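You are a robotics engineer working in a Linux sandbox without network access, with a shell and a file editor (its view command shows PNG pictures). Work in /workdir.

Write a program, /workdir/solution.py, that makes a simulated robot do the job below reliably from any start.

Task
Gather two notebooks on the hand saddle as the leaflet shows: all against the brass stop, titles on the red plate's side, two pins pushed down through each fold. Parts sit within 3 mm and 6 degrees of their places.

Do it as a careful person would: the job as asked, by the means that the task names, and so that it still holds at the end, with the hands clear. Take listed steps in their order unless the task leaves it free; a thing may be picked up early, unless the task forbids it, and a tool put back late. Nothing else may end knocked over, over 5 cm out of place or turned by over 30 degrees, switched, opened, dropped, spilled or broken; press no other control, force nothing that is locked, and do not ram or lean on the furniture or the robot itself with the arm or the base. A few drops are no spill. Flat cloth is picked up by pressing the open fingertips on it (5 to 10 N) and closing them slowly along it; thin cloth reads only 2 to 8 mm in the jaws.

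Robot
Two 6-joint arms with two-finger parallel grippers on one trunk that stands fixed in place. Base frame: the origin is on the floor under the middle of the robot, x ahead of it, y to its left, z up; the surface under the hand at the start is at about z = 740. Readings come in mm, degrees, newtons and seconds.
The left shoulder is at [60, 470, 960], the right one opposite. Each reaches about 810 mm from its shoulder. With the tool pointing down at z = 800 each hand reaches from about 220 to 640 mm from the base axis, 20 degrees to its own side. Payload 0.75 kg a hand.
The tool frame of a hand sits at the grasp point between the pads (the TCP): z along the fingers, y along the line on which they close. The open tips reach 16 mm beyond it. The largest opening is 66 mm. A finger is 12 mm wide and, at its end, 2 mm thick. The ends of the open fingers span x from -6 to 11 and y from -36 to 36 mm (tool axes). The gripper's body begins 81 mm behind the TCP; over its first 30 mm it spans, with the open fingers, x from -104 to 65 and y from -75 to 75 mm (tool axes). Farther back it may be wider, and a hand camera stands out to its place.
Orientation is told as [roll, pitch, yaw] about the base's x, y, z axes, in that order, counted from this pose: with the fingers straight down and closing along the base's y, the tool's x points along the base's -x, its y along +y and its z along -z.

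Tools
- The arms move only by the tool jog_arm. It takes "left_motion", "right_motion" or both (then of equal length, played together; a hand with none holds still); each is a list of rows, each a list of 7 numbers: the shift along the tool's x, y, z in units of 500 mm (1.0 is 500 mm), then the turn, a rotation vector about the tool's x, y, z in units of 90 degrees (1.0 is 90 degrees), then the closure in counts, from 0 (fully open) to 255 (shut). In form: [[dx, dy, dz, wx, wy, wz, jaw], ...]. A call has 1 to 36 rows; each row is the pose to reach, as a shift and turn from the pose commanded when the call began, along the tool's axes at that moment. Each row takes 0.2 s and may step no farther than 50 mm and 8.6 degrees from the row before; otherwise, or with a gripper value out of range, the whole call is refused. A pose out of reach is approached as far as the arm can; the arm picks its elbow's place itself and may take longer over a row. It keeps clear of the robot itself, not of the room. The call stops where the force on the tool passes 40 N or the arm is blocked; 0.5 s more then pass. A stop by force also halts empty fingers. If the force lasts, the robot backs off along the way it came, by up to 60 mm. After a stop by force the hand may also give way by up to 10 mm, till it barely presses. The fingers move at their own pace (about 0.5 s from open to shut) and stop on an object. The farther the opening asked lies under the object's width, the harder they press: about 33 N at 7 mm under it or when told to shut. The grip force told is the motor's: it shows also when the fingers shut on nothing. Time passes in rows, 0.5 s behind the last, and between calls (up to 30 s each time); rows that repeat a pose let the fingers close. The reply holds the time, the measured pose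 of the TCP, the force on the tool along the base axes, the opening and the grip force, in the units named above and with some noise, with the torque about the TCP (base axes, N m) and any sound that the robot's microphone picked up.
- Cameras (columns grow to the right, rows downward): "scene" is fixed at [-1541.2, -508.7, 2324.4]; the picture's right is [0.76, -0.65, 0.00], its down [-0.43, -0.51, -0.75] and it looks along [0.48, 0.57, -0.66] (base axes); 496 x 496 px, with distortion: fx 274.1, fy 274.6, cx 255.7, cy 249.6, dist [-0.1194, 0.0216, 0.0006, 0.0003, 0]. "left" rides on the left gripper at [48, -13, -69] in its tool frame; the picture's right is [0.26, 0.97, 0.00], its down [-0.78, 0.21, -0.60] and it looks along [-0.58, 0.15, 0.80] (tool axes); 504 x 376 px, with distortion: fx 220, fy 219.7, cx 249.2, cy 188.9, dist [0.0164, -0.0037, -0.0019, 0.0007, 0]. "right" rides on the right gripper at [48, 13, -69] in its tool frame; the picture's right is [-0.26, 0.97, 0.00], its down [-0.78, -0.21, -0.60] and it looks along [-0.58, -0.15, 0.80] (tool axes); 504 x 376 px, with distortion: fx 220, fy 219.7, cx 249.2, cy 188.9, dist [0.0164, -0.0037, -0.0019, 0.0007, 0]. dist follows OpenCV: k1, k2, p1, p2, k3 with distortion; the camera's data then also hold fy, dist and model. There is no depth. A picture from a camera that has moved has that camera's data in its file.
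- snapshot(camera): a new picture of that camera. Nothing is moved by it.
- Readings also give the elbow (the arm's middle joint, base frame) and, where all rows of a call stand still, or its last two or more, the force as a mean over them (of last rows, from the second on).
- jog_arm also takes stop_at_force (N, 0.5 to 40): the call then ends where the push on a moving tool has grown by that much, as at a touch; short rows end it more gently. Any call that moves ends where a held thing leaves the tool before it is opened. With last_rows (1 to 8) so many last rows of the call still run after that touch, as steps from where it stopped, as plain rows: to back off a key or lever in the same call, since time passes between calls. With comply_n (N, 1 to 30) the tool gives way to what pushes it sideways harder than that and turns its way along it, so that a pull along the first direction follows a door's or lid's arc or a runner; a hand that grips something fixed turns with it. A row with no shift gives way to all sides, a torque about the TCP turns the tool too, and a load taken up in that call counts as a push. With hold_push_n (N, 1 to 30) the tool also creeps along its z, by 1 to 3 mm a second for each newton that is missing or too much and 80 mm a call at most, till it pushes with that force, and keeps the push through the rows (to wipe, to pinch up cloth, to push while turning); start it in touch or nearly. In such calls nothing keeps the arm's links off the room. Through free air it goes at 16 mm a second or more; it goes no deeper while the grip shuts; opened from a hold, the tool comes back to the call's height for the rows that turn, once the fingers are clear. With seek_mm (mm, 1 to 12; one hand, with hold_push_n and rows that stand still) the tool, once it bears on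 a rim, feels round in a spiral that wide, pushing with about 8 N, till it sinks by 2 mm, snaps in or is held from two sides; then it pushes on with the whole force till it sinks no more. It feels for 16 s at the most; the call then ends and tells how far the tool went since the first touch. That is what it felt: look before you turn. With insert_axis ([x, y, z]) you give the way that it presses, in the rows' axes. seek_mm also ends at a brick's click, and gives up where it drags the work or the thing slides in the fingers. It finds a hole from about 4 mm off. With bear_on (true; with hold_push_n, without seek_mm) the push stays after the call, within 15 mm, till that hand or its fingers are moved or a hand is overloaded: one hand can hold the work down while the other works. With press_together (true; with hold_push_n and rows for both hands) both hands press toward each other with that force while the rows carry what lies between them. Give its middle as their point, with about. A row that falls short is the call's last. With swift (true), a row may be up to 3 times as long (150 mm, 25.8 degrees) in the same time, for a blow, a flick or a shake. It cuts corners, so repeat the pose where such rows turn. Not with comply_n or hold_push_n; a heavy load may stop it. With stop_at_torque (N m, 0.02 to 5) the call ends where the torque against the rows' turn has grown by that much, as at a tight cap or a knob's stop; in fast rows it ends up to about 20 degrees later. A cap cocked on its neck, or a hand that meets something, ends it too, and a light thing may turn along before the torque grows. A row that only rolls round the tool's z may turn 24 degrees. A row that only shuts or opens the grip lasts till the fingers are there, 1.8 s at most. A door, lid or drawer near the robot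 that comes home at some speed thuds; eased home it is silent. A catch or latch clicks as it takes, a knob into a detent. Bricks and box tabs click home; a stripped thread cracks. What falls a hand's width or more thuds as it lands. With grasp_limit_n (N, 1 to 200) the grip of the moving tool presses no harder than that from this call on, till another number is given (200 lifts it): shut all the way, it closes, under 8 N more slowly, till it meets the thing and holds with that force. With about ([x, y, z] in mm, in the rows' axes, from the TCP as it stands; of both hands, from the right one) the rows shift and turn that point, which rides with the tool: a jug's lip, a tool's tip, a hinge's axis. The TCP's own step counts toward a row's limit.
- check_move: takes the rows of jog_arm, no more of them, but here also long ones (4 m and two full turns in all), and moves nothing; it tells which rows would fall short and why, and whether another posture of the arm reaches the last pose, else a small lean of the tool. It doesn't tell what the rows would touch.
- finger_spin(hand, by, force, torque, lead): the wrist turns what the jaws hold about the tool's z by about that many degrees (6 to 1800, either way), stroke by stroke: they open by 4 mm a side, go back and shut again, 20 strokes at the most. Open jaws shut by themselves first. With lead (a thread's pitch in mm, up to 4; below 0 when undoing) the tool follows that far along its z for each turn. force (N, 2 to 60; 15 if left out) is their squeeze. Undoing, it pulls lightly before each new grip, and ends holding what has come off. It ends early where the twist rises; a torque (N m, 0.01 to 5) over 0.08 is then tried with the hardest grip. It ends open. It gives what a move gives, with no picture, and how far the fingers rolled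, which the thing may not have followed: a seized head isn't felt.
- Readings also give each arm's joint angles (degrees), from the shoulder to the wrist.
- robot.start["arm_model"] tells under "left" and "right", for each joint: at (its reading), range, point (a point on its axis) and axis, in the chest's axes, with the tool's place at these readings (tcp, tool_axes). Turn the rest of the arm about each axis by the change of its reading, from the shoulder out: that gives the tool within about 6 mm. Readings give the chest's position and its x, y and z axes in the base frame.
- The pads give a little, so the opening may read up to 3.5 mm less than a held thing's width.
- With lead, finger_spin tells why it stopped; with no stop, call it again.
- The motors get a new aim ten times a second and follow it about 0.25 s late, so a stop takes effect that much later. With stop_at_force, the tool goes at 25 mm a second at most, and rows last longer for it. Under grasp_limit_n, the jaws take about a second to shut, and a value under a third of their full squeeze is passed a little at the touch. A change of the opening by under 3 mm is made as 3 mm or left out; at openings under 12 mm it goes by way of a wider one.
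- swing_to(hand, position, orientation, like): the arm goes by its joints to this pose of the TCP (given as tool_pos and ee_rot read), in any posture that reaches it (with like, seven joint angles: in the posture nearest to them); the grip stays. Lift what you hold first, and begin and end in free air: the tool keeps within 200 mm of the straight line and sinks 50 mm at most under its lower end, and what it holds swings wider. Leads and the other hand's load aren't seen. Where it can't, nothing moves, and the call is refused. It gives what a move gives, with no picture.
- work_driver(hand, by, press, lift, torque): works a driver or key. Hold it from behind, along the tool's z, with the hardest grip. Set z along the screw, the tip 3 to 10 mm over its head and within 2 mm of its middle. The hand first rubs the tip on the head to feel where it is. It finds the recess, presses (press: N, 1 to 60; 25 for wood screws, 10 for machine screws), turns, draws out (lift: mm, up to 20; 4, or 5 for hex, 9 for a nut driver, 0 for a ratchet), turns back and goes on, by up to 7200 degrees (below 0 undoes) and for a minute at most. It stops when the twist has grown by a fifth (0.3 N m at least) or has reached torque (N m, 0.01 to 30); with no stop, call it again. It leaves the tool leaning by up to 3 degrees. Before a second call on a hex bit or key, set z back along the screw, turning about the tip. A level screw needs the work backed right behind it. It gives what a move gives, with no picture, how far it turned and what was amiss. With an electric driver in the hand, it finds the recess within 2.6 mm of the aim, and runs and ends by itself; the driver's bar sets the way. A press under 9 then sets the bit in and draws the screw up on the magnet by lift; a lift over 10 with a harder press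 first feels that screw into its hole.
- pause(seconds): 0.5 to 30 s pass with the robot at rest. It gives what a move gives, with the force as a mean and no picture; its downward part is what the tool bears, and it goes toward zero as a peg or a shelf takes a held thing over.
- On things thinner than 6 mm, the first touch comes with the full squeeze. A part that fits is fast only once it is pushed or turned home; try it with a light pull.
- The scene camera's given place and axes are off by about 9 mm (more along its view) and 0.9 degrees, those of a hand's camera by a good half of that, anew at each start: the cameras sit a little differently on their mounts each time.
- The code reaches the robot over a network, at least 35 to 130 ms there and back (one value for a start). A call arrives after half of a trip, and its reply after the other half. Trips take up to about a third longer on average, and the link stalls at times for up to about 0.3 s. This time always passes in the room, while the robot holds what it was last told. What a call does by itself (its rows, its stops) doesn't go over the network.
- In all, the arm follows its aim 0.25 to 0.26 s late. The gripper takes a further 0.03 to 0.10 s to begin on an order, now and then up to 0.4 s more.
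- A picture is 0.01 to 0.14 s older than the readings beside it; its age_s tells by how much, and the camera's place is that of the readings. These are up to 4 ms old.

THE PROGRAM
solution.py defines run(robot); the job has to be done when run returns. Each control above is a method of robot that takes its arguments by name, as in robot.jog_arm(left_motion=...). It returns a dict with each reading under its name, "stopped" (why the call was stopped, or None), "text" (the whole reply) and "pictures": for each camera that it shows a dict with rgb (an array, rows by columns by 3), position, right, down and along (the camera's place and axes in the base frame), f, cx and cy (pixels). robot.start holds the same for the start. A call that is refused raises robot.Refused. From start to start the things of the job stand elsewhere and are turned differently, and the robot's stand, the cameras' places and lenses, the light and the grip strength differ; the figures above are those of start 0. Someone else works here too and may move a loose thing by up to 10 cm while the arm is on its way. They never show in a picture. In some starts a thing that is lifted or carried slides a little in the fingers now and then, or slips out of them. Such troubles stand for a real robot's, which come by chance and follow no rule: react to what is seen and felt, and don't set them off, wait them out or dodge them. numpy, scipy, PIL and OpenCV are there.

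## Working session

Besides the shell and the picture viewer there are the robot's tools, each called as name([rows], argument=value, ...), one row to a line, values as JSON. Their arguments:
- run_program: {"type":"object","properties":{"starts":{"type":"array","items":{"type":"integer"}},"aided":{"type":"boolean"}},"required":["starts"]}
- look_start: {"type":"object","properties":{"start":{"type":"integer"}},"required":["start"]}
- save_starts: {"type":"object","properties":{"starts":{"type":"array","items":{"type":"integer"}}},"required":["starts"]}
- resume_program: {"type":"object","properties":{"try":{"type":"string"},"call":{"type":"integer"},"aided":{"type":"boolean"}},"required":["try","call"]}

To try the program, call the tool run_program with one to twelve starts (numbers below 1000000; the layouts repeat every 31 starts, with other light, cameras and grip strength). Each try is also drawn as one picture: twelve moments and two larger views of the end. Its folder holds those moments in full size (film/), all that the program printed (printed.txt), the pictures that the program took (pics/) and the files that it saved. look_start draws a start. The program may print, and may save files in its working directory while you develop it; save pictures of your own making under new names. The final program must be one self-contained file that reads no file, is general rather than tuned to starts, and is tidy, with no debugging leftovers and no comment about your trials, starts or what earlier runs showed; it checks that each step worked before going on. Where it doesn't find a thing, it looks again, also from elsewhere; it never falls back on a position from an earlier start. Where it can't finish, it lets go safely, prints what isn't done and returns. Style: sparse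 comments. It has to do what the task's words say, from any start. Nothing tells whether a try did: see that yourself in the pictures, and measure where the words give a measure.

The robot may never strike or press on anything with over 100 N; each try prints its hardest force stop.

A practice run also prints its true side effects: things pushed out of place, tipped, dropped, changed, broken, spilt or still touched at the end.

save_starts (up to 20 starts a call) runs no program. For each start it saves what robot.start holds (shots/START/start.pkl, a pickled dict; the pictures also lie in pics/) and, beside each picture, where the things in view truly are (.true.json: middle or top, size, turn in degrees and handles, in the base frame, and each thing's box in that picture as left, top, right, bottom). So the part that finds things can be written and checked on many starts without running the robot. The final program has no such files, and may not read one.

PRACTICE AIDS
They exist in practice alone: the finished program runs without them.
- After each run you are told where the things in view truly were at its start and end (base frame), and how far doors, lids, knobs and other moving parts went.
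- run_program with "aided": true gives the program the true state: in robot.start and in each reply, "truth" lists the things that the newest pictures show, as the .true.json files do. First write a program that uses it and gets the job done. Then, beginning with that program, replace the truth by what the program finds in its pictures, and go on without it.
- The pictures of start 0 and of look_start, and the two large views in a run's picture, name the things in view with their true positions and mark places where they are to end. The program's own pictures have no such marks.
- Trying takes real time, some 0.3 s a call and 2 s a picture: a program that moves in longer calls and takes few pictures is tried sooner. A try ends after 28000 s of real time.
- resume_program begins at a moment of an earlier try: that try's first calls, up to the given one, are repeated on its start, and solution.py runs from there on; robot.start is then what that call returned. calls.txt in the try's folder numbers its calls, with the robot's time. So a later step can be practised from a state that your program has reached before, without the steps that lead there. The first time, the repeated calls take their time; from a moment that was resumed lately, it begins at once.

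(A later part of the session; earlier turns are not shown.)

```bash
cd /workdir; sed -n 1,380p src/e_job.py
```

```text
# ---------------------------------------------------------------- the job

LAYERS = (("white", "white"), ("yellow", "yellow"), ("blue", "blue"), ("teal", "purple"))
STOCK = ([("board", "wood"), ("saddle", "steel")] + [("section", colour) for pair in LAYERS[:3] for colour in pair]
         + [("cover", colour) for colour in LAYERS[3]] + [("pin", "red")] * 4)
FOLD_CENTRE = STOP_HALF + FOLD_LENGTH / 2
HOLES = [half * (FOLD_CENTRE + out) for out in (-FOLD_HOLE, FOLD_HOLE) for half in (1, -1)]
FULL_GRIP, FOLD_GRIP, DRAG_GRIP, SPINE = 200, 4, 6, 4.1
PLATE = grid((-146, -48), (-56, -40), (12.6, 14))
SURE, LIKELY = 1.15, 0.9

# Doubts about a pose: three turns, then three shifts.
LOOSE = {"board": (0.03, 0.03, 3, 10, 10, 0.1), "saddle": (0.05, 0.05, 2, 4, 4, 0.1), "pin": (2, 2, 0, 3, 3, 1),
         "section": (3, 2, 2, 3, 3, 2), "cover": (3, 2, 2, 3, 3, 2)}
ASTRIDE, JOLT = (0.2, 0.1, 0.1, 2.5, 0.15, 0.1), (0.1, 0.1, 0.4, 1.2, 1.2, 0.3)
FOLD_SLIDE, PIN_SLIDE = (1.2, 1.2, 0.3, 1, 0.1, 0.4), (0.7, 0.7, 0, 0.2, 0.2, 0.3)


def outlooks(hand, variant):
    g, (dx, dy, yaw) = SIDE[hand], ((0, 0, 0), (-30, -45, -35), (15, 40, 30))[variant % 3]
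    return [within_reach(hand, pointing((x + dx, (y + dy) * g, z), (turned + yaw) * g, lean), 585)
            for x, y, z, turned, lean in ((330, 300, 1090, 5, -10), (480, 330, 1080, 5, -15),
                                          (400, 330, 1080, -70, -10), (370, 90, 1050, -10, 0))]


def parking(hand):
    return pointing((300, 430 * SIDE[hand], 1080), -72 * SIDE[hand], -10)


class Job:
    def __init__(self, robot):
        self.robot, self.scene = robot, Scene(STOCK)
        self.arms = {hand: Arm(robot, self.scene, hand) for hand in HANDS}
        self.board, self.saddle, *self.parts = self.scene.things
        self.stacks, self.pins, self.holes = {-1: [], 1: []}, [], list(HOLES)
        self.rounds, self.levels, self.plan, self.pin_lean = 0, dict.fromkeys(HANDS, 0.0), NO_PLAN, None
        self.mishaps = []

    @property
    def begun(self):
        return self.plan is not NO_PLAN

    @property
    def done(self):
        return self.stacks[-1] + self.stacks[1] + self.pins

    def loose(self, colour=None):
        busy = self.done + [arm.held for arm in self.arms.values()]
        return [t for t in self.parts if t not in busy and colour in (None, t.colour)]

    def on_saddle(self, thing):
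        return inv(self.scene.frame(self.saddle)) @ self.scene.frame(thing)

    def other(self, arm):
        return self.arms[HANDS[arm.hand == "left"]]

    def look(self, arm, thing=None, spread=None, others=()):
        expect(arm.holds or not arm.held, f"the {arm.held} slipped out")
        view = arm.snap()
        self.scene.observe(view, [thing])
        note(*odd(self, thing))
        if thing:
            self.scene.track(view, thing, spread, others)
        return view

    def confirm(self, thing, least, trouble):
        """Checks the fit of a thing; less is asked each time that a new search has led back to the same doubt."""
        expect(thing.support > least - 0.08 * self.mishaps.count(trouble), trouble)

    def park(self, arm):
        if np.linalg.norm(arm.tool[:3, 3] - parking(arm.hand)[:3, 3]) > 60:
            arm.travel(parking(arm.hand), 1.2)

    def take_over(self, hand):
        self.park(self.other(self.arms[hand]))
        return self.arms[hand]

    # ------------------------------------------------------------ finding

    def look_round(self):
        scene, views = self.scene, []
        for arm in (arm for arm in self.arms.values() if not arm.held):
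            own = []
            if arm.opening < OPEN - 2:
                arm.grip(OPEN)
            for m in outlooks(arm.hand, self.rounds):
                arm.swing(m)
                own.append(arm.snap())
            arm.swing(parking(arm.hand))
            if arm.hand not in scene.mounts:
                scene.mounts[arm.hand] = fit_mount(own, arm.nominal_mount)
                for view in own:
                    view.mask_fingers(scene.mounts[arm.hand])
            views += own
        self.rounds += 1
        return views

    def assign(self, things, found):
        """Gives the best of the found poses to the things that were nearest to them."""
        found = [item for item in distinct(found, 18 if things[0].kind == "pin" else 38) if item[0] > LIKELY][:len(things)]
        ways = np.array([np.linalg.norm(t.local[:3, 3] - m[:3, 3]) ** 0.5 for t in things for _, m in found])
        for thing in things:
            thing.score = 0.0
        for i, j in zip(*linear_sum_assignment(ways.reshape(len(things), -1))):
            thing, (things[i].score, m) = things[i], found[j]
            agreement = m[:3, 0] @ thing.local[:3, 0]
            thing.facing *= abs(agreement) > 0.7
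            self.scene.put(thing, m @ turn(2, 180 * (agreement < 0)), LOOSE[thing.kind])

    def locate(self, views):
        """Finds the saddle and all loose things anew."""
        scene, doubt = self.scene, self.scene.cov.copy()
        for view in views:
            scene.observe(view, scene.things[1:])
        for view in views:
            scene.aim(view)
        scene.cov, centre = doubt, self.board.local[:2, 3]
        tops = ("steel", *(colour for half, stack in self.stacks.items() if self.begun
                           for layer in LAYERS[max(len(stack) - 1, 0):len(stack) + 1] for colour in [layer[half > 0]]))
        found = search(views, "saddle", tops, centre, 1)
        if self.saddle.score:
            found.append(refine(views, template("saddle", tops), self.saddle.local, 4, False))
        self.assign([self.saddle], found)
        saddle, bare = scene.frame(self.saddle), [scene.masked(view, self.done) for view in views]
        for kind, colour in dict.fromkeys((t.kind, t.colour) for t in self.loose()):
            things = self.loose(colour)
            found = search(bare, kind, colour, centre, len(things), BOARD_Z + PIN_LENGTH * (kind == "pin"))
            found += [refine(views, template(kind, colour), saddle @ place, 5, True) for place in self.next_places(colour)]
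            self.assign(things, found)
        self.sort_pins(bare)
        for view in views:
            scene.observe(view, [t for t in self.parts if not t.score])
        for thing in [t for t in self.loose() if t.kind == "cover"] + ([] if self.done else [self.saddle]):
            for view in views:
                scene.aim(view)
                scene.judge_facing(view, thing)
            if thing.facing < 0:
                scene.turn_round(thing)

    def sort_pins(self, views):
        """Tells the pins that stand in their blocks from those that have strayed, and looks for these."""
        scene, pins = self.scene, self.loose("red")
        for pin in pins:
            pin.stray = pin.score < LIKELY + 0.1
            pin.block = pin.block if pin.stray else pin.local
        strays = [pin for pin in pins if pin.stray]
        if strays and self.pin_lean is not None:
            views = [scene.masked(view, [pin for pin in pins if not pin.stray]) for view in views]
            for view in views:
                view.blank([apply(inv(view.camera) @ scene.frame(self.saddle), PLATE)], 3)
            self.assign(strays, stray_heads(views, self.board.local[:2, 3], len(strays)))

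    def next_places(self, colour):
        """Where on the saddle a fold of this colour may have landed: astride, or with one end on the stop."""
        return [shift(half * x, 0, z) @ turn(1, half * pitch) for half, stack in self.stacks.items()
                if len(stack) < len(LAYERS) and LAYERS[len(stack)][half > 0] == colour
                for x, z, pitch in [(FOLD_CENTRE + gap, SEAT_HEIGHTS[len(stack)], 0) for gap in (3, 25, 50)]
                + [(50, 62 + 2 * len(stack), 16 - 1.6 * len(stack))]]

    def survey(self):
        """Looks over the board, and from further places while anything is in doubt."""
        scene, views, first = self.scene, [], not self.rounds
        wanted = [self.saddle] + ([] if any(arm.held for arm in self.arms.values()) else self.loose())
        for _ in range(3):
            views += self.look_round()
            now = dict(scene.readings)
            if first:
                scene.reset()
                scene.put(self.board, find_board(scene, views), LOOSE["board"])
            self.locate(views)
            scene.readings.update(now)
            note("survey", [round(t.facing, 1) for t in scene.things if t.kind in ("saddle", "cover")], [round(t.score, 1) for t in scene.things[1:]])
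            if all(t.score > SURE and (t.facing > 0.8 or t.kind in ("section", "pin")) for t in wanted):
                break
        if not self.saddle.score:
            raise Impasse("the saddle is not to be seen")

    def confirm_saddle(self, arm):
        """Judges by the last picture or, where that leaves a doubt, by one of the parked hand."""
        def verdict():
            samples = sum(t.samples for t in things)
            note("saddle", samples, round(sum(t.samples * t.support for t in things) / max(samples, 1), 2))
            return np.sign(sum(t.samples * (t.support - 0.5) for t in things)) * (samples >= 30)

        things = [self.saddle] + [stack[-1] for stack in self.stacks.values() if stack and stack[-1].tracked]
        first = verdict()
        if first <= 0:
            self.look(self.other(arm))
            expect((verdict() or first) >= 0, "the saddle is not where it was")

    # ------------------------------------------------------------ folds

    def seat(self, fold, half):
        """The fold's place in the saddle's frame; a section may face either way."""
        turned = fold.kind == "section" and self.on_saddle(fold)[0, 0] < 0
        return shift(half * FOLD_CENTRE, 0, SEAT_HEIGHTS[len(self.stacks[half])]) @ turn(2, 180 * turned)

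    def gap(self, fold, half):
        return half * self.on_saddle(fold)[0, 3] - FOLD_CENTRE

    def goals(self, fold, half):
        """Where to let go with a leaf grasp, whose finger needs the end to overhang, and with a spine grasp.

        For the sake of reach the fold may be rolled; a rolled leaf is let go from higher up.
        """
        def goal(gap, roll, pivot, rise, flip):
            return seat @ shift(half * gap, 0, pivot + rise) @ turn(0, roll) @ turn(2, flip) @ shift(z=-pivot)

        seat = self.scene.frame(self.saddle) @ shift(*self.seat(fold, half)[:3, 3])
        flips = (0,) if fold.kind == "cover" else (0, 180)
        return ([(extra + (roll / 10) ** 2, goal(gap, roll, 25, 7 + 1.5 * abs(roll), flip))
                 for gap, extra in ((32, 0), (48, 1.5)) for roll in range(-32, 33, 8) for flip in flips],
                [(AIRBORNE + extra + (roll / 6) ** 2, goal(gap, roll, FOLD_HEIGHT, 0, flip))
                 for gap, extra in ((3, 0), (24, 1), (42, 2)) for roll in range(-18, 19, 6) for flip in flips])

    def attempt(self, fold, plan):
        """The arm for a plan. Until the plan has worked, it counts against others like it."""
        expect(plan.hand, f"the {fold} cannot be reached")
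        fold.failures.append((plan.hand, plan.grasp))
        return self.take_over(plan.hand)

    def sight(self, arm, fold, scale=1.0, others=(), least=0.55):
        view = self.look(arm, fold, scale * np.array(ASTRIDE if fold.parent else (1, 1, 1, 2, 2, 1)), others)
        check("pick", self, fold)
        self.confirm(fold, least, f"the {fold} is not where it was")
        if fold.kind == "cover":
            self.scene.judge_facing(view, fold)
            note("facing", round(fold.facing, 1))
            expect(fold.facing > 0, f"the {fold} faces the other way")

    def approach(self, arm, fold, plan):
        """Brings the open fingers to both sides of the ridge or of a leaf."""
        arm.open_to(plan.grasps.opening)
        arm.travel(self.scene.frame(fold) @ backed(plan, 65))
        for distance, speed in ((27, 0.4), (0, 0.3)):
            self.sight(arm, fold)
            expect(arm.go(self.scene.frame(fold) @ backed(plan, distance), speed), f"the way to the {fold} is blocked")

    def pinch(self, arm, fold, grasp):
        """Closes lightly on the very spine, as the slanted leaves squeeze out of a grip. The opening tells the depth."""
        for attempt in range(12):
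            self.sight(arm, fold, 0.5)
            spine, level = self.scene.frame(fold) @ grasp, self.levels[arm.hand]
            arm.trim(raised(spine, level), tolerance=(1.5, 1.5, 0.5))
            arm.grip(0, FOLD_GRIP)
            height = (apply(arm.tool, TIP) - apply(spine, TIP))[2]
            depth = max((arm.opening - SPINE) / (2 * SLOPE), -3)
            note("pinch", round(level, 1), f"{height:.1f}:{arm.opening}")
            if SPINE - 0.55 - 0.05 * attempt < arm.opening < SPINE + 0.5 + 0.04 * attempt:
                return
            better = 0.6 * (height + depth - level)
            self.levels[arm.hand] = np.clip(level + (better if arm.opening > SPINE else min(better, 0)), -6, 6)
            arm.grip(16)
        raise Trouble(f"the fingers find no hold on the {fold}")

    def lift_by_leaf(self, arm, fold, grasp):
        self.sight(arm, fold, least=0.4)
        arm.trim(self.scene.frame(fold) @ grasp, tolerance=(1.2, 1.2, 2.5))
        arm.grip(0, FULL_GRIP)
        note("leaf", arm.opening)
        self.take(arm, fold, arm.tool, apply(grasp, TIP), (1.5, 1, 1.5, 1, 0.5, 1))
        arm.go(raised(arm.tool, 8), 0.15)

    def lift_by_spine(self, arm, fold, grasp):
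        """Takes a fold up; its spine swivels to lie flat between the fingers."""
        for _ in range(5):
            self.pinch(arm, fold, grasp)
            closed = arm.tool
            arm.go(raised(closed, 8), 0.1)
            note("lifted", arm.opening)
            if arm.opening > SPINE - 1:
                point = (apply(grasp, TIP)[0], 0, FOLD_HEIGHT - PINCH_DEPTH)
                self.take(arm, fold, closed, point, (3, 2, 2, 1.5, 0.5, 1.5))
                swivel = Rotation.from_rotvec(0.8 * np.cross((0, 1, 0), fold.local[1, :3]) * np.sign(fold.local[1, 1]))
                fold.local = fold.local @ shift(*point) @ pose(swivel.as_matrix()) @ inv(shift(*point))
                return
            if arm.opening > 1.6:
                arm.go(closed, 0.1, free=False)
            arm.grip(16)
        raise Trouble(f"the {fold} does not stay in the fingers")

    def take(self, arm, thing, tool, point, spread):
        """Notes that the fingers, at this pose, have centred a point of the thing between them."""
        thing.origin = self.scene.frame(thing)
        local = inv(tool) @ thing.origin
        local[1, 3] -= apply(local, point)[1]
        self.scene.put(thing, local, spread, arm.hand)
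        arm.held, arm.width = thing, arm.opening

    def release(self, arm, place, parent=None):
        thing, arm.held = arm.held, None
        self.scene.put(thing, place, np.zeros(6), parent)
        arm.grip(PIN_OPENING if thing.kind == "pin" else self.plan.grasps.opening)

    def watch_fold(self, arm, fold):
        self.look(arm, fold, FOLD_SLIDE)
        check("held", self, fold)
        self.confirm(fold, 0.5, f"the {fold} has shifted in the fingers")

    def hang(self, arm, fold, half, plan):
        saddle = self.scene.frame(self.saddle)
        planned, slant = inv(saddle) @ plan.goal, (inv(saddle) @ plan.tool)[:3, :3]
        wide, top = abs(planned[0, 3]) - FOLD_CENTRE, apply(planned, (0, 0, FOLD_HEIGHT))
        hover = self.seat(fold, half)[2, 3] + HOVER - planned[2, 3]

        def tool(gap, height):
            rot = slant @ fold.local[:3, :3]
            rot = Rotation.from_rotvec(np.cross(rot[:, 0], planned[:3, 0])).as_matrix() @ rot
            ridge = pose(rot, top + (half * (gap - wide), 0, height))
            return self.scene.frame(self.saddle) @ ridge @ shift(z=-FOLD_HEIGHT) @ inv(fold.local)

        arm.travel(tool(max(wide, 22), hover))
        self.watch_fold(arm, fold)
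        self.confirm_saddle(arm)
        arm.go(tool(max(wide, 14), hover / 2), 0.5)
        self.watch_fold(arm, fold)
        steps = ((wide, 16), (wide, 1)) if wide > 10 else ((5, 22), (-1, 14), (-1.5, 1))
        for number, (gap, height) in enumerate(steps):
            if arm.holds and number:
                self.look(arm, fold, FOLD_SLIDE)
                check("held", self, fold)
            if arm.holds:
                arm.go(tool(gap, height), 0.25, free=False)
        self.release(arm, shift(half * np.clip(self.gap(fold, half), 0.5, 60)) @ self.seat(fold, half), self.saddle)
        self.leave(arm, fold, half)

    def draw_back(self, arm):
        """The way out of the last grasp on a fold."""
        out = arm.tool @ shift(z=-35 * (self.plan.grasps is LEAVES))
        return line(arm.tool, out) + line(out, raised(out, 50))[1:]

    def leave(self, arm, fold, half):
        """Rises from a fold on the saddle and looks where it has come to rest."""
        self.scene.loosen(self.saddle, (0, 0, 0.2, 1.2, 0.5, 0))
        for lower in self.stacks[half]:
            lower.tracked = False
        way = self.draw_back(arm)
        inward = pose(pos=-half * 35 * (self.plan.grasps is not LEAVES) * self.scene.frame(self.saddle)[:3, 0]) @ way[-1]
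        arm.follow(way + line(way[-1], inward)[1:], 0.5)
        self.look(arm, fold, ASTRIDE)
        check("left", self, fold)
        self.confirm(fold, 0.55, f"the {fold} did not settle on the saddle")

    def slide(self, fold, half):
        """Takes a fold on the saddle lightly by its ridge and draws it up to the stop; tells whether it is there."""
        scene, seat = self.scene, self.seat(fold, half)
        plan = Planner(scene, fold).carry(scene.frame(fold), [(0, scene.frame(self.saddle) @ seat)], DRAGS, WORST)
        note("slide plan", fold, plan.hand, round(plan.cost, 1), describe(plan.grasp))
        arm = self.attempt(fold, plan)

        def tool(height=0.0):
            return scene.frame(self.saddle) @ shift(half * self.gap(fold, half), 0, height) @ seat @ plan.grasp

        arm.open_to(DRAGS.opening)
        arm.travel(tool(45))
        self.sight(arm, fold)
        for attempt in range(6):
            gap = self.gap(fold, half)
            if gap < min(0.8 + 0.5 * attempt, 2.2) or attempt == 5:
                return gap < 2.2
            expect(arm.go(tool(), 0.3), f"the way to the {fold} is blocked")
            self.sight(arm, fold)
            arm.trim(tool(), tolerance=(1.5, 1.5, 2.5))
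            arm.grip(0, DRAG_GRIP + 1.5 * attempt)
            note("drag", arm.opening, apply(inv(scene.frame(fold)) @ arm.tool, TIP))
            gap = max(self.gap(fold, half), 0)
            arm.go(shift(*-half * (gap + 6) * scene.frame(self.saddle)[:3, 0]) @ arm.tool, 0.15, free=False)
            note("drag", arm.opening, apply(inv(scene.frame(fold)) @ arm.tool, TIP), round(gap, 1), arm.force, arm.q)
            arm.grip(DRAGS.opening)
            scene.put(fold, shift(half * 0.3) @ seat, (0, 0, 0, 1.5, 0, 0), self.saddle)
            arm.go(tool(45), 0.4)
            self.sight(arm, fold, others=half * seat[0, 0] * np.arange(gap, 0, -8))
            note("pushed", f"gap {self.gap(fold, half):.1f}")

    def set_down(self, arm, place, way=None):
        thing = arm.held
        if way:
            expect(arm.follow(line(arm.tool, way[0]) + way[1:], 0.4), f"the {thing} was stopped on its way")
        else:
```

```bash
cd /workdir; sed -n 380,710p src/e_job.py; cat /tmp/f2.py
```

```text
        else:
            arm.travel(raised(place @ inv(thing.local), 30))
        self.look(arm, thing, FOLD_SLIDE)
        arm.go(raised(place @ inv(thing.local), 1), 0.2, free=False)
        self.release(arm, place)
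        arm.follow(line(arm.tool, raised(arm.tool, 60)) if thing.kind == "pin" else self.draw_back(arm), 0.5)
        self.look(arm, thing, (1, 1, 3, 4, 4, 1))
        check("set", self, thing)

    def route(self, fold, half):
        """The best plan for a fold, and whether it leads straight to the saddle or to a better place on the board."""
        planner, start, goals = Planner(self.scene, fold), self.scene.frame(fold), self.goals(fold, half)
        direct = planner.direct(start, goals)
        relay = planner.relay(start, goals, min(direct.cost - 1.5, WORST)) if direct.cost > 5 else NO_PLAN
        return (relay, False) if relay.hand else (direct, True)

    def carry(self, fold, half):
        plan, direct = self.route(fold, half)
        note("plan", fold, half, plan.hand, round(plan.cost, 1), direct, "LEAF" if plan.grasps is LEAVES else "SPINE", describe(plan.grasp), plan.hand and untwist(inv(self.scene.frame(self.saddle)) @ plan.goal))
        arm, self.plan = self.attempt(fold, plan), plan
        self.approach(arm, fold, plan)
        (self.lift_by_leaf if plan.grasps is LEAVES else self.lift_by_spine)(arm, fold, plan.grasp)
        way = plan.grasps is PINCHES and not direct and Planner(self.scene, fold).glide(fold.origin, plan)
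        note("glide", bool(way)) if plan.grasps is PINCHES else 0
        if way:
            return self.set_down(arm, plan.goal, way)
        arm.go(raised(arm.tool, 40), 0.6)
        self.watch_fold(arm, fold)
        if direct:
            self.hang(arm, fold, half, plan)
        else:
            self.set_down(arm, plan.goal)

    def gather(self, fold, half):
        """Brings a fold nearer to its place; tells whether it is there."""
        expect(fold.score, f"the {fold} is not to be seen standing")
        off, gap = untwist(inv(self.seat(fold, half)) @ self.on_saddle(fold)), self.gap(fold, half)
        astride = np.abs(off[:3]).max() < 4 and np.abs(off[4:]).max() < 3.5 and -3 < gap < 70
        if not astride:
            self.carry(fold, half)
            fold.failures.pop()
        elif (gap < 1.5 and fold.parent is self.saddle) or self.slide(fold, half):
            self.scene.put(fold, shift(half * 0.6) @ self.seat(fold, half), (0, 0, 0, 0.7, 0, 0), self.saddle)
            return True

    # ------------------------------------------------------------ pins

    def inspect(self, pin):
        """Finds out from close by how a stray pin lies."""
        scene, head, views = self.scene, apply(self.scene.frame(pin), (0, 0, -PIN_HEAD / 2)), []
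        arm = self.take_over(min(HANDS, key=lambda hand: np.linalg.norm(head - shoulder(hand))))
        arm.open_to(OPEN)
        for _ in range(2):
            taken = [unit(view.camera[:3, 3] - head) for view in views]
            post = viewpoint(scene, arm.hand, head, lambda d: 6 * (1 - d[:, 2]) + sum(60 * np.maximum(d @ t - 0.75, 0) for t in taken),
                             150, scene.solids([pin]))
            expect(post is not None, "a fallen pin cannot be looked at")
            arm.travel(post)
            views.append(self.look(arm))
        for view in views:
            scene.aim(view)
        before, results = scene.state(), []
        for top, m in pin_poses(views, head):
            scene.restore(before)
            scene.put(pin, m, (3, 3, 0, 1.5, 1.5, 1.5))
            for view in views:
                scene.fit(view, [pin])
                top += pin.support
            results.append((top, scene.state()))
        top, state = max(results, key=lambda result: result[0])
        scene.restore(state)
        note("inspect", [round(r[0], 1) for r in results], scene.frame(pin)[:3, 3], scene.frame(pin)[:3, 2] * 10)
        check("stray", self, pin)
        expect(top > 2.5, "a fallen pin is not to be made out")

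    def pick_pin(self, arm, pin, take):
        scene = self.scene
        grasp = inv(pin_frame(scene, pin)) @ take

        def tool(height):
            return raised(pin_frame(scene, pin) @ grasp, height)

        scene.put(pin, pin_frame(scene, pin), (3, 3, 0, 3, 3, 2 if pin.stray else 0.7))
        arm.open_to(PIN_OPENING)
        arm.travel(tool(60))
        for height, spread in ((28, 1), (0, 1), (None, 0.5)):
            self.look(arm, pin, (spread, spread, 0, spread, spread, spread if pin.stray else 0.1))
            check("pick", self, pin)
            self.confirm(pin, 0.55, "a pin is not where it was")
            if height is not None:
                expect(arm.go(tool(height), 0.4), "the way to a pin is blocked")
        arm.trim(tool(-1.5 * pin.stray), tolerance=(0.8, 0.8, 1 if pin.stray else 2))
        arm.grip(0, FULL_GRIP)
        note("grip", arm.opening)
        expect(8 < arm.opening < 27, "the fingers missed a pin")
        self.take(arm, pin, arm.tool, (0, 0, -PIN_GRIP_DEPTH), (3, 3, 0, 1, 1, 1))
        self.draw(arm, pin)

    def draw(self, arm, pin):
        """Lifts a pin out of its block, without forcing one that jams."""
        start = arm.tool
        for _ in range(5):
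            if arm.go(raised(start, 40), 0.2, stop_at_force=22) or arm.tool[2, 3] > start[2, 3] + 28:
                self.look(arm, pin, PIN_SLIDE)
                check("held", self, pin)
                return
        arm.go(start, 0.1, free=False)
        self.release(arm, pin.origin)
        arm.go(raised(start, 50), 0.4)
        raise Trouble("a pin sticks in its block")

    def insert(self, arm, x, push):
        scene, pin, helper, half = self.scene, arm.held, self.other(arm), int(np.sign(x))
        cover, notches = self.stacks[half][-1], []

        def hole():
            return apply(scene.frame(self.saddle), (x, 0, HOLE_Z))

        def tool(height, aim=(0, 0)):
            """Holds the pin upright with its tip this far along the way that it will sink."""
            held, way = push @ pin.local, arm.sink_axes(hole())[2]
            upright = Rotation.from_rotvec(np.cross(held[:3, 2], (0, 0, 1))).as_matrix() @ held[:3, :3]
            arc = max(height + 2, 0) * way * (1, 1, 0) / way[2]
            aside = scene.frame(self.saddle)[:3, :2] @ aim
            return pose(upright, hole() + aside + arc + (0, 0, PIN_LENGTH + height)) @ inv(pin.local)

        def point():
            return apply(pin.local, (0, 0, -PIN_LENGTH))

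        def offset():
            """The tip's place from the hole, in the saddle's axes."""
            return apply(self.on_saddle(pin), (0, 0, -PIN_LENGTH)) - (x, 0, HOLE_Z)

        def depth():
            return -offset()[2]

        def watch(scale=1.0):
            """Tells whether the pin is lost from sight or its shaft is seen to pass outside the cover."""
            views, evidence = [], 4
            for viewer, share in viewers:
                views.append(self.look(viewer, pin, scale * share * np.array(PIN_SLIDE)))
                evidence += (pin.support - 0.5) * pin.samples
            notches.append(scene.notch(views[-1], x) if depth() < -3 else None)
            note("tip", f"{pin.support:.2f}/{pin.samples}", offset(), arm.force[2], notches[-1], truerr(self, pin), round(evidence))
            return evidence < 0 or (depth() > 6 and any(scene.shaft_outside(view, x, depth() - 1) for view in views))

        def inside(least, leeway):
            return not watch(min(least / 6, 2)) and depth() > least and (np.abs(offset()[:2]) < (6, leeway)).all()

        def descend(aim):
            """Takes the tip through the folds and, bearing toward the stop, into the saddle; tells whether it is down."""
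            arm.sink(12 - depth())
            if not inside(6, 2.9):
                return False
            arm.go(tool(-23, aim / 2), 0.1, free=False)
            if not inside(14.5, 3.4):
                return False
            for inward in np.arange(0.5, 4, 1.5):
                if depth() < 20.5:
                    arm.go(tool(-27 - inward, (-half * inward, 0)), 0.1, free=False)
                    note("inward", inward, offset(), arm.force[2])
            if depth() < 20.5:
                return False
            for height in (-46, -50, -54):
                arm.go(tool(height), 0.1, free=False)
                if not inside(14.5, 4.5):
                    return False
                if depth() > 40:
                    break
            return depth() > 30

        arm.travel(tool(30))
        scene.loosen(self.saddle, JOLT)
        self.look(arm, pin, np.multiply(PIN_SLIDE, 2))
        self.confirm_saddle(arm)
        own = unit(((push @ scene.mounts[arm.hand])[:3, 3] - hole()) * (1, 1, 0))

        def wish(ways):
            """Best is a low view across the own camera's, yet not right along the ridge."""
            beside = 4 * np.exp(-(ways @ scene.frame(self.saddle)[:3, 1] / 0.22) ** 2)
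            return beside + 2 / np.maximum(1 - (unit(ways[:, :2]) @ own[:2]) ** 2, 0.01) + (np.maximum(ways[:, 2] - 0.5, 0) / 0.25) ** 2

        post = viewpoint(scene, helper.hand, hole() + (0, 0, 12), wish, 150, arm_solids(arm.hand, tool(0)) + arm_solids(arm.hand, tool(-42)))
        viewers = [(arm, 1)] if post is None else [(helper, 1), (arm, 0.5)]
        if post is not None:
            helper.open_to(OPEN)
            helper.travel(post)
            note("post", apply(inv(scene.frame(self.saddle)), (post @ scene.mounts[helper.hand])[:3, 3]) - (x, 0, HOLE_Z), "own", own @ scene.frame(self.saddle)[:3, :3] * 10)
            self.look(helper, pin, PIN_SLIDE)
        aim, aside, detours = np.zeros(2), 0.0, half * np.array([0.15, 1.0, -0.6, 1.8])
        for attempt in range(9):
            expect(attempt < 8, "a pin does not find its hole")
            arm.go(tool(9, aim), 0.2)
            for number in range(8):
                watch(4 if attempt and not number else 1)
                shifted = half * max(self.gap(cover, half), 0.7)
                seen = [notch for notch in notches if notch is not None and abs(notch - shifted) < 2.6]
                aim = np.array([0.7 * np.mean(([shifted] + seen)[-2:]) + detours[0], aside])
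                miss = apply(tool(-depth(), aim), point()) - apply(arm.tool, point())
                if np.linalg.norm(miss) < 0.8 and 1.5 < -depth() < 13:
                    break
                arm.trim(tool(7, aim), point(), (0.55, 0.55, 4.5), 8, arm.sink_axes(hole()))
            if descend(aim):
                break
            note("MISS", aim)
            # A pin that has got into the cover's hole was held up by a lower fold.
            detours = np.roll(detours, -int(depth() > 2.5 and abs(offset()[1]) < 2))
            aside = np.clip(0.7 * aside - offset()[1] / 5, -1.2, 1.2)
            scene.loosen(cover, (0, 0, 0, 2, 0, 0))
        self.release(arm, shift(x, 0, PIN_SEAT_Z), self.saddle)
        arm.go(raised(arm.tool, 35), 0.4)
        self.look(arm, pin, (1, 1, 0, 0.7, 0.7, 1.5))
        check("done", self, pin)
        arm.go(raised(arm.tool, 30), 0.6)
        expect(pin.support > 0.55 and np.linalg.norm(pin.local[:3, 3] - (x, 0, PIN_SEAT_Z)) < 4, "a pin is not down in its hole")
        return pin

    def fasten(self):
        """Sets a pin into the first open hole; a stray pin goes first, into the hole that suits it."""
        scene = self.scene
        seats = {x: scene.frame(self.saddle) @ shift(x, 0, PIN_SEAT_Z) for x in self.holes}
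        arm = next((arm for arm in self.arms.values() if arm.held), None)
        if arm:
            push = best_pin_grasp(scene, arm.hand, arm.held, seats[self.holes[0]], self.pin_lean, 50, 12)[1]
            expect(push is not None, "a hole cannot be reached")
        else:
            pins = [t for t in self.loose("red") if t.score]
            expect(pins, "no pin is to be seen")
            strays = [t for t in pins if t.stray][:1]
            for pin in strays:
                self.inspect(pin)
                for x, seat in seats.items():
                    if np.linalg.norm(scene.frame(pin)[:3, 3] - seat[:3, 3]) < 3:
                        return self.pinned(pin, x)
            plans = {x: plan_pin(scene, strays or pins, seats[x]) for x in (self.holes if strays else self.holes[:1])}
            self.holes.sort(key=lambda x: plans[x][0] if x in plans else np.inf)
            cost, hand, pin, lean, take, push = plans[self.holes[0]]
            note("pin plan", self.holes[0], hand, round(cost, 1), hand and describe(inv(scene.frame(self.saddle)) @ push))
            expect(hand, "a pin or its hole cannot be reached")
            arm, self.pin_lean = self.take_over(hand), lean
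            self.pick_pin(arm, pin, take)
        return self.pinned(self.insert(arm, self.holes[0], push), self.holes[0])

    def pinned(self, pin, x):
        self.scene.put(pin, shift(x, 0, PIN_SEAT_Z), (1, 1, 0, 0.5, 0.5, 0.5), self.saddle)
        self.pins.append(pin)
        self.holes = [other for other in HOLES if other in self.holes and other != x]
        return True

    # ------------------------------------------------------------ the whole

    def free_hands(self, keep=()):
        """Puts back what the hands still hold, but for the kinds to keep, and parks them."""
        for arm in sorted(self.arms.values(), key=lambda arm: bool(arm.held)):
            if arm.held and not arm.holds:
                self.release(arm, self.scene.frame(arm.held))
            elif arm.held and arm.held.kind not in keep:
                self.set_down(arm, arm.held.origin)
            elif not arm.held and arm.opening < PIN_OPENING - 2:
                arm.grip(PIN_OPENING)
            self.park(arm)
        for thing in self.loose():
            if thing.parent:
                self.scene.put(thing, self.scene.frame(thing), LOOSE[thing.kind])

    def persist(self, step, *arguments):
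        """Repeats a step till it is done; after a mishap everything is looked for again."""
        mishaps = self.mishaps = []
        for _ in range(12):
            try:
                if mishaps and mishaps[-1]:
                    self.free_hands(keep=("pin",))
                    self.survey()
                    mishaps.append(None)
                if step(*arguments):
                    return
            except (Trouble, self.robot.Refused) as trouble:
                note("TROUBLE", trouble)
                mishaps.append(str(trouble))
                if mishaps.count(mishaps[-1]) > 3:
                    break
        raise Impasse(next((trouble for trouble in mishaps[::-1] if trouble), "a fold does not come up to the stop"))

    def stack(self, fold, half):
        self.persist(self.gather, fold, half)
        self.stacks[half].append(fold)

    def review(self, half):
        """Makes sure that the top fold of this half has not been knocked away from the stop."""
        fold = self.stacks[half].pop()
        self.scene.put(fold, shift(half * 2) @ self.seat(fold, half), ASTRIDE, self.saddle)
        self.stack(fold, half)

    def effort(self, folds, half):
        plans = [self.route(fold, side) for fold, side in zip(folds, (half, -half))]
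        return sum(plan.cost + 3 * (not direct) for plan, direct in plans)

    def work(self):
        self.arms["right"].swing(parking("right"))
        self.survey()
        self.assemble()

    def assemble(self):
        left_half = 1 if self.scene.frame(self.saddle)[1, 0] > 0 else -1
        for layer, colours in enumerate(LAYERS):
            for half in (half for half in (left_half, -left_half)[::1 if layer % 2 else -1] if len(self.stacks[half]) == layer):
                folds = sorted(self.loose(colours[half > 0]), key=lambda t: -t.local[1, 3] * half * left_half)
                if len(folds) == 2 and self.effort(folds, half) > 22:
                    folds = min(folds, folds[::-1], key=lambda order: self.effort(order, half))
                self.stack(folds[0], half)
                if self.stacks[-half] and (self.mishaps or not layer):
                    self.review(-half)
        while self.holes:
            self.persist(self.fasten)


def run(robot):
    job = Job(robot)
    try:
        job.work()
    except Exception as reason:
        note(traceback.format_exc()) if not isinstance(reason, Impasse) else 0
        print(f"Not done, as {reason}. Still to place:", ", ".join(str(t) for t in job.parts if t not in job.done))
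    for _ in range(3):
        try:
            return job.free_hands()
        except (Trouble, robot.Refused) as reason:
            print(f"The hands are not clear yet, as {reason}.")
import sys; sys.path[:0]=['.','dev']
src=open('dev/t2.py').read().split("if __name__")[0]; exec(src)
np.set_printoptions(precision=1,suppress=True,linewidth=200)
def leafs(rolls):
    takes,info,fingers=[],[],finger_points(LEAF_OPENING,25)
    for end,leaf,side,lean,depth,overlap,roll in grid((1,-1),(1,-1),(1,-1),(18,25,32,40,50,60,70),(30,40,50,60,70),(5,9),rolls):
        ridge=shift(z=FOLD_HEIGHT-1.5)
        take=(ridge@turn(0,20*leaf)@shift(end*(70-overlap),0,-depth)@turn(0,roll*leaf)@turn(1,end*lean)@turn(2,90-90*side*end)@DOWN@shift(*-TIP-(4.9*side,0,0)))
        beyond=Obstacles([(ridge@turn(0,-20*leaf),hull(grid((-70,70),(-0.6,0.6),(-90,1.5))))])
        d=beyond.distance(apply(take,fingers))
        if d>2.5: takes.append(take); info.append((end,leaf,side,lean,depth,overlap,roll,d))
    return np.array(takes),np.array(info)
T,I=leafs((0,8,16))
for s,col,hand in ((14,'yellow','left'),(14,'white','right'),(1,'yellow','left'),(5,'yellow','left'),(5,'white','right'),(3,'white','right'),(16,'yellow','left'),(18,'yellow','left')):
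    sc,job=load(s)
    f=max([t for t in sc.things if t.colour==col],key=lambda t:t.local[0,3]); P=Planner(sc,f); F=sc.frame(f)
    print(s,col,F[:3,3],round(heading(F)))
    st=stretch(hand,F@T); c=strain(hand,F@T)+(I[:,6]/6)**2; n=0; names=[str(t) for t in sc.things if t is not f for h in t.shape.hulls]+['block']*4+['leaflet','box','far','robot','r','r','table']
    for k in np.argsort(c)[:200]:
        if not np.isfinite(c[k]): break
        m=F@T[k]; b=P.all.each(apply(m,BODY)).min(0); fi=P.all.each(apply(m,finger_points(12))).min(0); own=P.own.distance(apply(T[k],BODY)); cr=P.crowding(hand,LEAVES,F,T[k])
        if n<2 or (cr<3 and n<5): n+=1; print('  ',I[k],'st',st[k].round(),'c',c[k].round(1),'crowd',round(cr,1),'body',b.min().round(),names[b.argmin()],'fing',fi.min().round(),names[fi.argmin()],'own',round(own),joints(hand,m))
```

```bash
cd /workdir; cat src/c_motion.py
```

```text
# ---------------------------------------------------------------- moving

def box_points(corners):
    low, high = corners.min(0), corners.max(0)
    points = grid(*[np.linspace(a, b, int(np.ceil((b - a) / 24)) + 1) for a, b in zip(low, high)])
    return points[((points == low) | (points == high)).any(1)]


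BODY = np.concatenate([box_points(box) for box in BODY_BOXES])
HAND_HULLS = [hull(box) for box in BODY_BOXES] + [hull(np.concatenate(finger_hulls(36)))]
FOREARM_HULL = hull(grid((-45, 45), (-45, 45), (-40, FOREARM)))
ASTRAY = np.array([9, 9, 9, 35, 35, 35])
PIN_AXIS = grid([0], [0], np.linspace(-PIN_LENGTH, 0, 5))
FOLD_RIM = np.concatenate([leaf_points(np.linspace(-70, 70, 8), (0, 43, 86)), leaf_points((-70, 70), (21, 65))])


def finger_points(opening, count=9):
    pieces = finger_hulls(opening)
    blades = [piece[:4] + t * (piece[4:] - piece[:4]) for piece in pieces[::2] for t in np.linspace(0, 1, count)]
    return np.concatenate(blades + pieces[1::2])


def arm_points(hand, tool):
    """Points along the forearm's underside."""
    _, elbow, wrist, _ = links(hand, joints(hand, tool))
    return np.linspace(elbow[:3, 3], wrist[:3, 3], 8) - (0, 0, 40)


def arm_solids(hand, tool):
    return [(tool, h) for h in HAND_HULLS] + [(links(hand, joints(hand, tool))[1], FOREARM_HULL)]


class Obstacles:
    def __init__(self, solids):
        planes = [np.c_[h[:, :3] @ m[:3, :3].T, h[:, 3] - h[:, :3] @ m[:3, :3].T @ m[:3, 3]] for m, h in solids]
        self.starts = np.cumsum([0] + [len(p) for p in planes[:-1]])
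        self.planes = np.concatenate(planes)

    def each(self, points):
        return np.maximum.reduceat(points @ self.planes[:, :3].T + self.planes[:, 3], self.starts, 1)

    def distance(self, points):
        """Least distance to any of the solids; those far from the points' middle are passed over."""
        middle = points.mean(0)
        rough = self.each(middle[None])[0]
        near = np.flatnonzero(rough < rough.min() + np.linalg.norm(points - middle, axis=1).max())
        ends = np.r_[self.starts[1:], len(self.planes)]
        return min((self.planes[a:b, :3] @ points.T + self.planes[a:b, 3:]).max(0).min()
                   for a, b in zip(self.starts[near], ends[near]))


def drawn_in(hand, path):
    """The poses, shifted toward the shoulder as far as the arm's reach and its wrist demand."""
    path = np.array(path)
    for _ in range(60):
        far = (stretch(hand, path) > REACH + 2.5) | (joints(hand, path)[:, 4] > JOINT_HIGH[4] - 7)
        far[[0, -1]] = False
        if not far.any():
            break
        path[far, :3, 3] -= 3 * unit(wrist_offset(hand, path[far]) * (1, 1, 0))
    return path


def arc(hand, start, goal, bulge, long_way):
    """Poses on a bowed arc about the shoulder, with the tool turning about the vertical."""
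    centre = shoulder(hand) * (1, 1, 0)
    a, b = (np.array([np.hypot(*p[:2]), np.arctan2(p[1], p[0]), p[2]]) for p in (start[:3, 3] - centre, goal[:3, 3] - centre))
    change = goal[:3, :3] @ start[:3, :3].T
    yaw = np.degrees(np.arctan2(change[1, 0] - change[0, 1], change[0, 0] + change[1, 1]))
    yaw -= np.copysign(360, yaw) * long_way
    rest = Rotation.from_matrix(turn(2, -yaw)[:3, :3] @ change).as_rotvec()
    length = np.linalg.norm(goal[:3, 3] - start[:3, 3]) + 2 * abs(bulge)
    t = np.linspace(0, 1, int(max(length / 15, abs(yaw) / 5, np.linalg.norm(rest) * 15)) + 2)[:, None]
    radius, angle, z = (a + t * (b - a) + np.sin(np.pi * t) * (bulge, 0, 0)).T
    path = np.tile(np.eye(4), (len(t), 1, 1))
    path[:, :3, :3] = (Rotation.from_euler("z", t * yaw, degrees=True) * Rotation.from_rotvec(t * rest)).as_matrix() @ start[:3, :3]
    path[:, :3, 3] = centre + np.c_[radius * np.cos(angle), radius * np.sin(angle), z]
    return list(path)


def by_joints(hand, start, goal):
    ends = joints(hand, drawn_in(hand, [start, start, goal, goal])[1:3])
    return [forward(hand, q) for q in np.linspace(*ends, int(np.abs(ends[1] - ends[0]).max() / 3) + 2)]


def passage(hand, start, goal, points, obstacles):
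    """Poses that lead up, over and down to the goal, as low and as straight as is safe."""
    def room(m):
        return obstacles.distance(np.r_[apply(m, points), arm_points(hand, m)])

    goal = within_reach(hand, goal)
    least, lowest = np.minimum([room(start) - 2, room(goal) - 2], 8), max(min(start[2, 3], goal[2, 3]), 820)
    ways = [(rise / 40 + extra, lowest + rise, shape) for rise in np.arange(0, max(1101 - lowest, 1), 20)
            for extra, shape in ((0, (0, 0)), (1, (-50, 0)), (1.5, (45, 0)), (2, (-110, 0)), (3, (0, 1)), (4, (-70, 1)), (12, None))]
    best = (np.inf, None)
    for cost, height, shape in sorted(ways, key=lambda way: way[0]):
        if cost >= best[0]:
            break
        ends = [raised(m, max(height - m[2, 3], 0)) for m in (start, goal)]
        over = arc(hand, *ends, *shape) if shape else by_joints(hand, *ends)
        legs = line(start, ends[0])[:-1], over, line(ends[1], goal)[1:]
        path = drawn_in(hand, sum(legs, []))
        q = joints(hand, path)
        cost += 40 * (np.abs(np.diff(q, axis=0)).max() > 25 or ((q < JOINT_LOW) | (q > JOINT_HIGH))[1:-1].any())
        wanted = np.repeat((least[0], 22, least[1]), [len(leg) for leg in legs])
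        for k in np.argsort(np.arange(len(path)) % 5, kind="stable"):
            if cost < best[0]:
                cost += (max(wanted[k] - room(path[k]), 0) / 9) ** 2
        best = min(best, (cost, path), key=lambda way: way[0])
    note("passage", round(best[0], 1), best[1][:, 2, 3].max().round(), len(best[1])) if best[0] > 6 else 0
    return list(best[1])


def line(start, goal):
    step = untwist(inv(start) @ goal)
    count = int(max(np.linalg.norm(step[3:]) / 8, np.linalg.norm(step[:3]) / 3)) + 2
    return [blend(start, goal, t) for t in np.linspace(0, 1, count)]


def raised(m, height):
    return shift(z=height) @ m


class Arm:
    """One arm. Its joints rest within a band of friction round their command, so commands lead by that much."""

    SAG = np.array([0, 0.16, 0.14, 0, 0.3, 0])
    BAND, BAND_LOAD = np.array([0.19, 0.1, 0.18, 0.18, 0.3, 0.18]), np.array([0, 0.11, 0.035, 0, 0, 0])

    def __init__(self, robot, scene, hand):
        self.robot, self.scene, self.hand = robot, scene, hand
        self.nominal_mount = inv(read_pose(robot.start, hand)) @ camera_pose(robot.start["pictures"][hand])
        self.command, self.bias, self.jaw, self.held, self.width = None, np.zeros(6), 0, None, 0.0
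        self.read(robot.start)

    def read(self, reply):
        self.reply = reply
        for hand in HANDS:
            self.scene.readings[hand] = joints(hand, read_pose(reply, hand))
            self.scene.openings[hand] = reply[hand + "_opening"]
        return reply

    @property
    def q(self):
        return self.scene.readings[self.hand]

    @property
    def tool(self):
        return self.scene.tool(self.hand)

    @property
    def opening(self):
        return self.scene.openings[self.hand]

    @property
    def holds(self):
        return self.jaw == 255 and self.opening >= self.width / 2 - 0.3

    @property
    def force(self):
        return np.array(self.reply[self.hand + "_wrist_force"])

    def friction(self, q):
        """Middle and half width of the band in which reading minus command lies."""
        load = gravity_load(self.hand, q)
        return self.SAG * load + self.bias, self.BAND + self.BAND_LOAD * np.abs(load)

    def snap(self):
        picture = self.robot.snapshot(camera=self.hand)["pictures"][self.hand]
        self.scene.readings[self.hand] = joints(self.hand, camera_pose(picture) @ inv(self.nominal_mount))
        view = View(self.hand, picture, dict(self.scene.readings), dict(self.scene.openings))
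        if self.hand in self.scene.mounts:
            view.mask_fingers(self.scene.mounts[self.hand])
        return view

    def swing(self, m):
        angles = Rotation.from_matrix((m @ inv(DOWN))[:3, :3]).as_euler("xyz", degrees=True)
        q = joints(self.hand, m)
        self.read(self.robot.swing_to(hand=self.hand, position=m[:3, 3].tolist(), orientation=angles.tolist(),
                                      like=np.insert(q, 2, 0).tolist()))
        self.command = q

    def settle(self):
        """Puts the command to where the arm is, so that it is known again and presses on nothing."""
        self.command = self.q - self.friction(self.q)[0]
        with suppress(self.robot.Refused):
            self.swing(forward(self.hand, self.command))

    def play(self, commands, **options):
        """Sends joint commands as rows; tells whether they all ran."""
        poses, commands = [forward(self.hand, self.command)], np.clip(commands, JOINT_LOW + 1, JOINT_HIGH - 1)
        for m in (forward(self.hand, q) for q in commands):
            last, step = poses[-1], untwist(inv(poses[-1]) @ m)
            count = int(max(np.linalg.norm(step[:3]) / 8, np.linalg.norm(step[3:]) / 46)) + 1
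            poses += [blend(last, m, (k + 1) / count) for k in range(count)]
        for first in range(0, len(poses) - 1, 36):
            part = poses[first:first + 37]
            steps = [untwist(inv(part[0]) @ m) for m in part[1:]]
            rows = [(s[3:] / 500).tolist() + (s[:3] / 90).tolist() + [self.jaw] for s in steps]
            self.read(self.robot.jog_arm(**{self.hand + "_motion": rows}, **options))
            stopped = self.reply["stopped"] or ""
            astray = np.abs(untwist(inv(forward(self.hand, self.q)) @ part[-1]) / ASTRAY).max() > 1
            if stopped or astray:
                note("ASTRAY", self.q, commands[-1]) if not stopped else 0
                self.width = np.inf if "left the tool" in stopped else self.width
                for thing in self.scene.things[:2] if "force" in stopped else ():
                    self.scene.loosen(thing, (0, 0, 0.7, 3, 3, 0))
                self.settle()
                return False
        self.command = commands[-1]
        return True

    def follow(self, path, speed=1.0, free=True, **options):
        """Moves through true tool poses; speed 1 is about 130 mm or 33 degrees a second."""
        track = np.array([self.q] + [self.scene.joints_for(self.hand, within_reach(self.hand, m)) for m in path[1:]])
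        steps = [untwist(inv(a) @ b) for a, b in zip(path, path[1:])]
        run = np.r_[0, np.cumsum([max(np.linalg.norm(s[3:]) / 26, np.linalg.norm(s[:3]) / 6.5) + 1e-6 for s in steps])]
        count = int(run[-1] / speed) + 2
        ease = np.linspace(0, 1, count + 1)
        ease -= np.sin(2 * np.pi * ease) / (2 * np.pi) * min(0.6, 3 / count)
        track = np.array([np.interp(ease * run[-1], run, column) for column in track.T]).T
        way, mark, commands = np.zeros(6), self.q.copy(), []
        middle, band = self.friction(self.q)
        lead = np.clip((self.command - self.q + middle) / band, -1, 1) * (np.ptp(track, axis=0) > 0.06)
        for q in track[1:]:
            moved = np.abs(q - mark) > 0.06
            way[moved] = lead[moved] = np.sign(q - mark)[moved]
            mark[moved] = q[moved]
            middle, band = self.friction(q)
            commands.append(q - middle + band * lead)
        before = self.q
        if not self.play(commands + commands[-1:], **options):
            return False
        miss = (self.q - track[-1]) * (free and stretch(self.hand, path[-1]) < 590)
        if np.abs(miss).max() > 1.2:
            note("resync", self.hand, miss)
            self.settle()
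        else:
            self.bias += 0.25 * miss * ((np.abs(self.q - before) > 1) & (way != 0))
        return True

    def go(self, goal, speed=1.0, **options):
        return self.follow(line(self.tool, goal), speed, **options)

    def step(self, change, urge):
        """Turns the joints by small angles and leaves the command in the middle of their friction."""
        target = self.q + change
        middle, band = self.friction(target)
        done = self.play([target - middle + (band + urge) * np.sign(change)] * 3 + [target - middle])
        self.bias += done * ((np.arange(6) != 1) | (change != 0)) * 0.2 * np.clip(self.q - target, -0.4, 0.4)
        return done

    def trim(self, goal, point=TIP, tolerance=(1.0, 1.0, 2.5), tries=4, axes=np.eye(3)):
        """Small joint steps that bring a point of the tool to its goal, within a tolerance along each of the axes."""
        scale = np.r_[1.6 / np.array(tolerance), np.full(3, 0.6), 0.4]

        def error(q):
            m = self.scene.tool(self.hand, q)
            return scale * np.r_[axes @ (apply(m, point) - apply(goal, point)),
                                 Rotation.from_matrix(m[:3, :3] @ goal[:3, :3].T).as_rotvec(degrees=True),
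                                 max(stretch(self.hand, forward(self.hand, q)) - STEADY_REACH - 2, 0)]

        urge = np.zeros(6)
        for _ in range(tries):
            before, wanted = self.q, -error(self.q)
            miss = wanted[:3] / scale[:3]
            if np.linalg.norm(miss[:2] / tolerance[:2]) < 1 and abs(miss[2]) < tolerance[2]:
                break
            jac = np.array([error(self.q + d * 0.01) + wanted for d in np.eye(6)]).T * 100
            used = np.array([1, abs(miss[2]) > max(3.3, tolerance[2]), 1, 1, 1, 1], float)
            for _ in range(2):
                change = used * np.linalg.solve((jac * used).T @ (jac * used) + np.eye(6), (jac * used).T @ wanted)
                used *= np.abs(change) > 0.04
            if not self.step(change * used, urge):
                break
            stuck = (self.q - before)[1] * np.sign(change[1]) < 0.4 * abs(change[1])
            urge[1] = (urge[1] + 0.15) * (stuck and used[1])

    def sink_axes(self, place):
        """Rows of axes at a place; turning the shoulder alone moves a point there along the third."""
        out = unit(place - shoulder(self.hand))
        across = unit(np.cross((0, 0, 1), out))
        return np.array([out, across, np.cross(out, across)])

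    def sink(self, depth):
        """Lowers the tool by the shoulder alone, the steadiest way to go straight down at the shoulder's height."""
        lever = np.linalg.norm((self.tool[:3, 3] - shoulder(self.hand))[:2])
        middle, band = self.friction(self.q)
        command = self.q - middle
        command[1] += band[1] + np.degrees(depth / lever)
        return self.play([command] * 2)

    def open_to(self, opening):
        """Sets the opening for the next move."""
        self.jaw = int(round(255 * (1 - opening / OPEN)))

    def grip(self, opening, force=None):
        self.open_to(opening)
        self.play([self.command] * (7 if force else 3), **({"grasp_limit_n": force} if force else {}))

    def points(self):
        """The hand and what it holds, in the tool's frame."""
        parts = [BODY, finger_points(self.opening)]
        if self.held:
            parts.append(apply(self.held.local, PIN_AXIS if self.held.kind == "pin" else FOLD_RIM))
        return np.concatenate(parts)

    def travel(self, goal, speed=1.0):
        other = HANDS[self.hand == "left"]
        obstacles = Obstacles(self.scene.solids([self.held]) + arm_solids(other, self.scene.tool(other)))
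        expect(self.follow(passage(self.hand, self.tool, goal, self.points(), obstacles), speed),
               f"the {self.hand} arm was stopped on its way")
```

```bash
cd /workdir; grep -h " leaf " runs/051_*/notes.txt | awk '{print $NF}' | sort | uniq -c; grep -n "def finger_hulls" -A14 src/*.py | head -30; grep -n "^TIP" src/*.py
```

```text
     16 0.0
     11 0.2
     14 0.3
     25 0.4
      9 0.5
      5 0.7
src/a_geom.py:273:def finger_hulls(opening):
src/a_geom.py-274-    """Convex pieces of both fingers, in the tool's frame."""
src/a_geom.py-275-    blade = [(-1.7, 0, 16), (8.1, 0, 16), (8.1, 2.5, 16), (-1.7, 2.5, 16),
src/a_geom.py-276-             (-24, 5.8, -45), (20.5, 5.8, -45), (20.5, 28.5, -45), (-24, 28.5, -45)]
src/a_geom.py-277-    root = [(-19, 4.5, -30), (17.5, 4.5, -30), (17.5, 22, -30), (10, 38, -42), (0, 45, -52),
src/a_geom.py-278-            (-30, 6, -70), (22, 6, -70), (20, 52, -70), (-30, 52, -70)]
src/a_geom.py-279-    return [(np.array(piece, float) + (0, opening / 2 - 0.2, 0)) * (1, s, 1) for s in (1, -1) for piece in (blade, root)]
src/a_geom.py-280-
src/a_geom.py-281-
src/a_geom.py-282-BODY_BOXES = [grid(*spans) for spans in (((-32, 32), (-75, 75), (-111, -72)), ((-104, 65), (-32, 32), (-125, -81)),
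src/a_geom.py-283-                                         ((34, 66), (-32, 32), (-81, -58)), ((-42, 42), (-42, 42), (-235, -125)))]
src/a_geom.py-284-
src/a_geom.py-285-
src/a_geom.py-286-def finger_outline(opening):
src/a_geom.py-287-    """Points on the outline of both fingertips, their tangents and a point inside the finger."""
src/a_geom.py:22:TIP = np.array([3.2, 0, 16])
```

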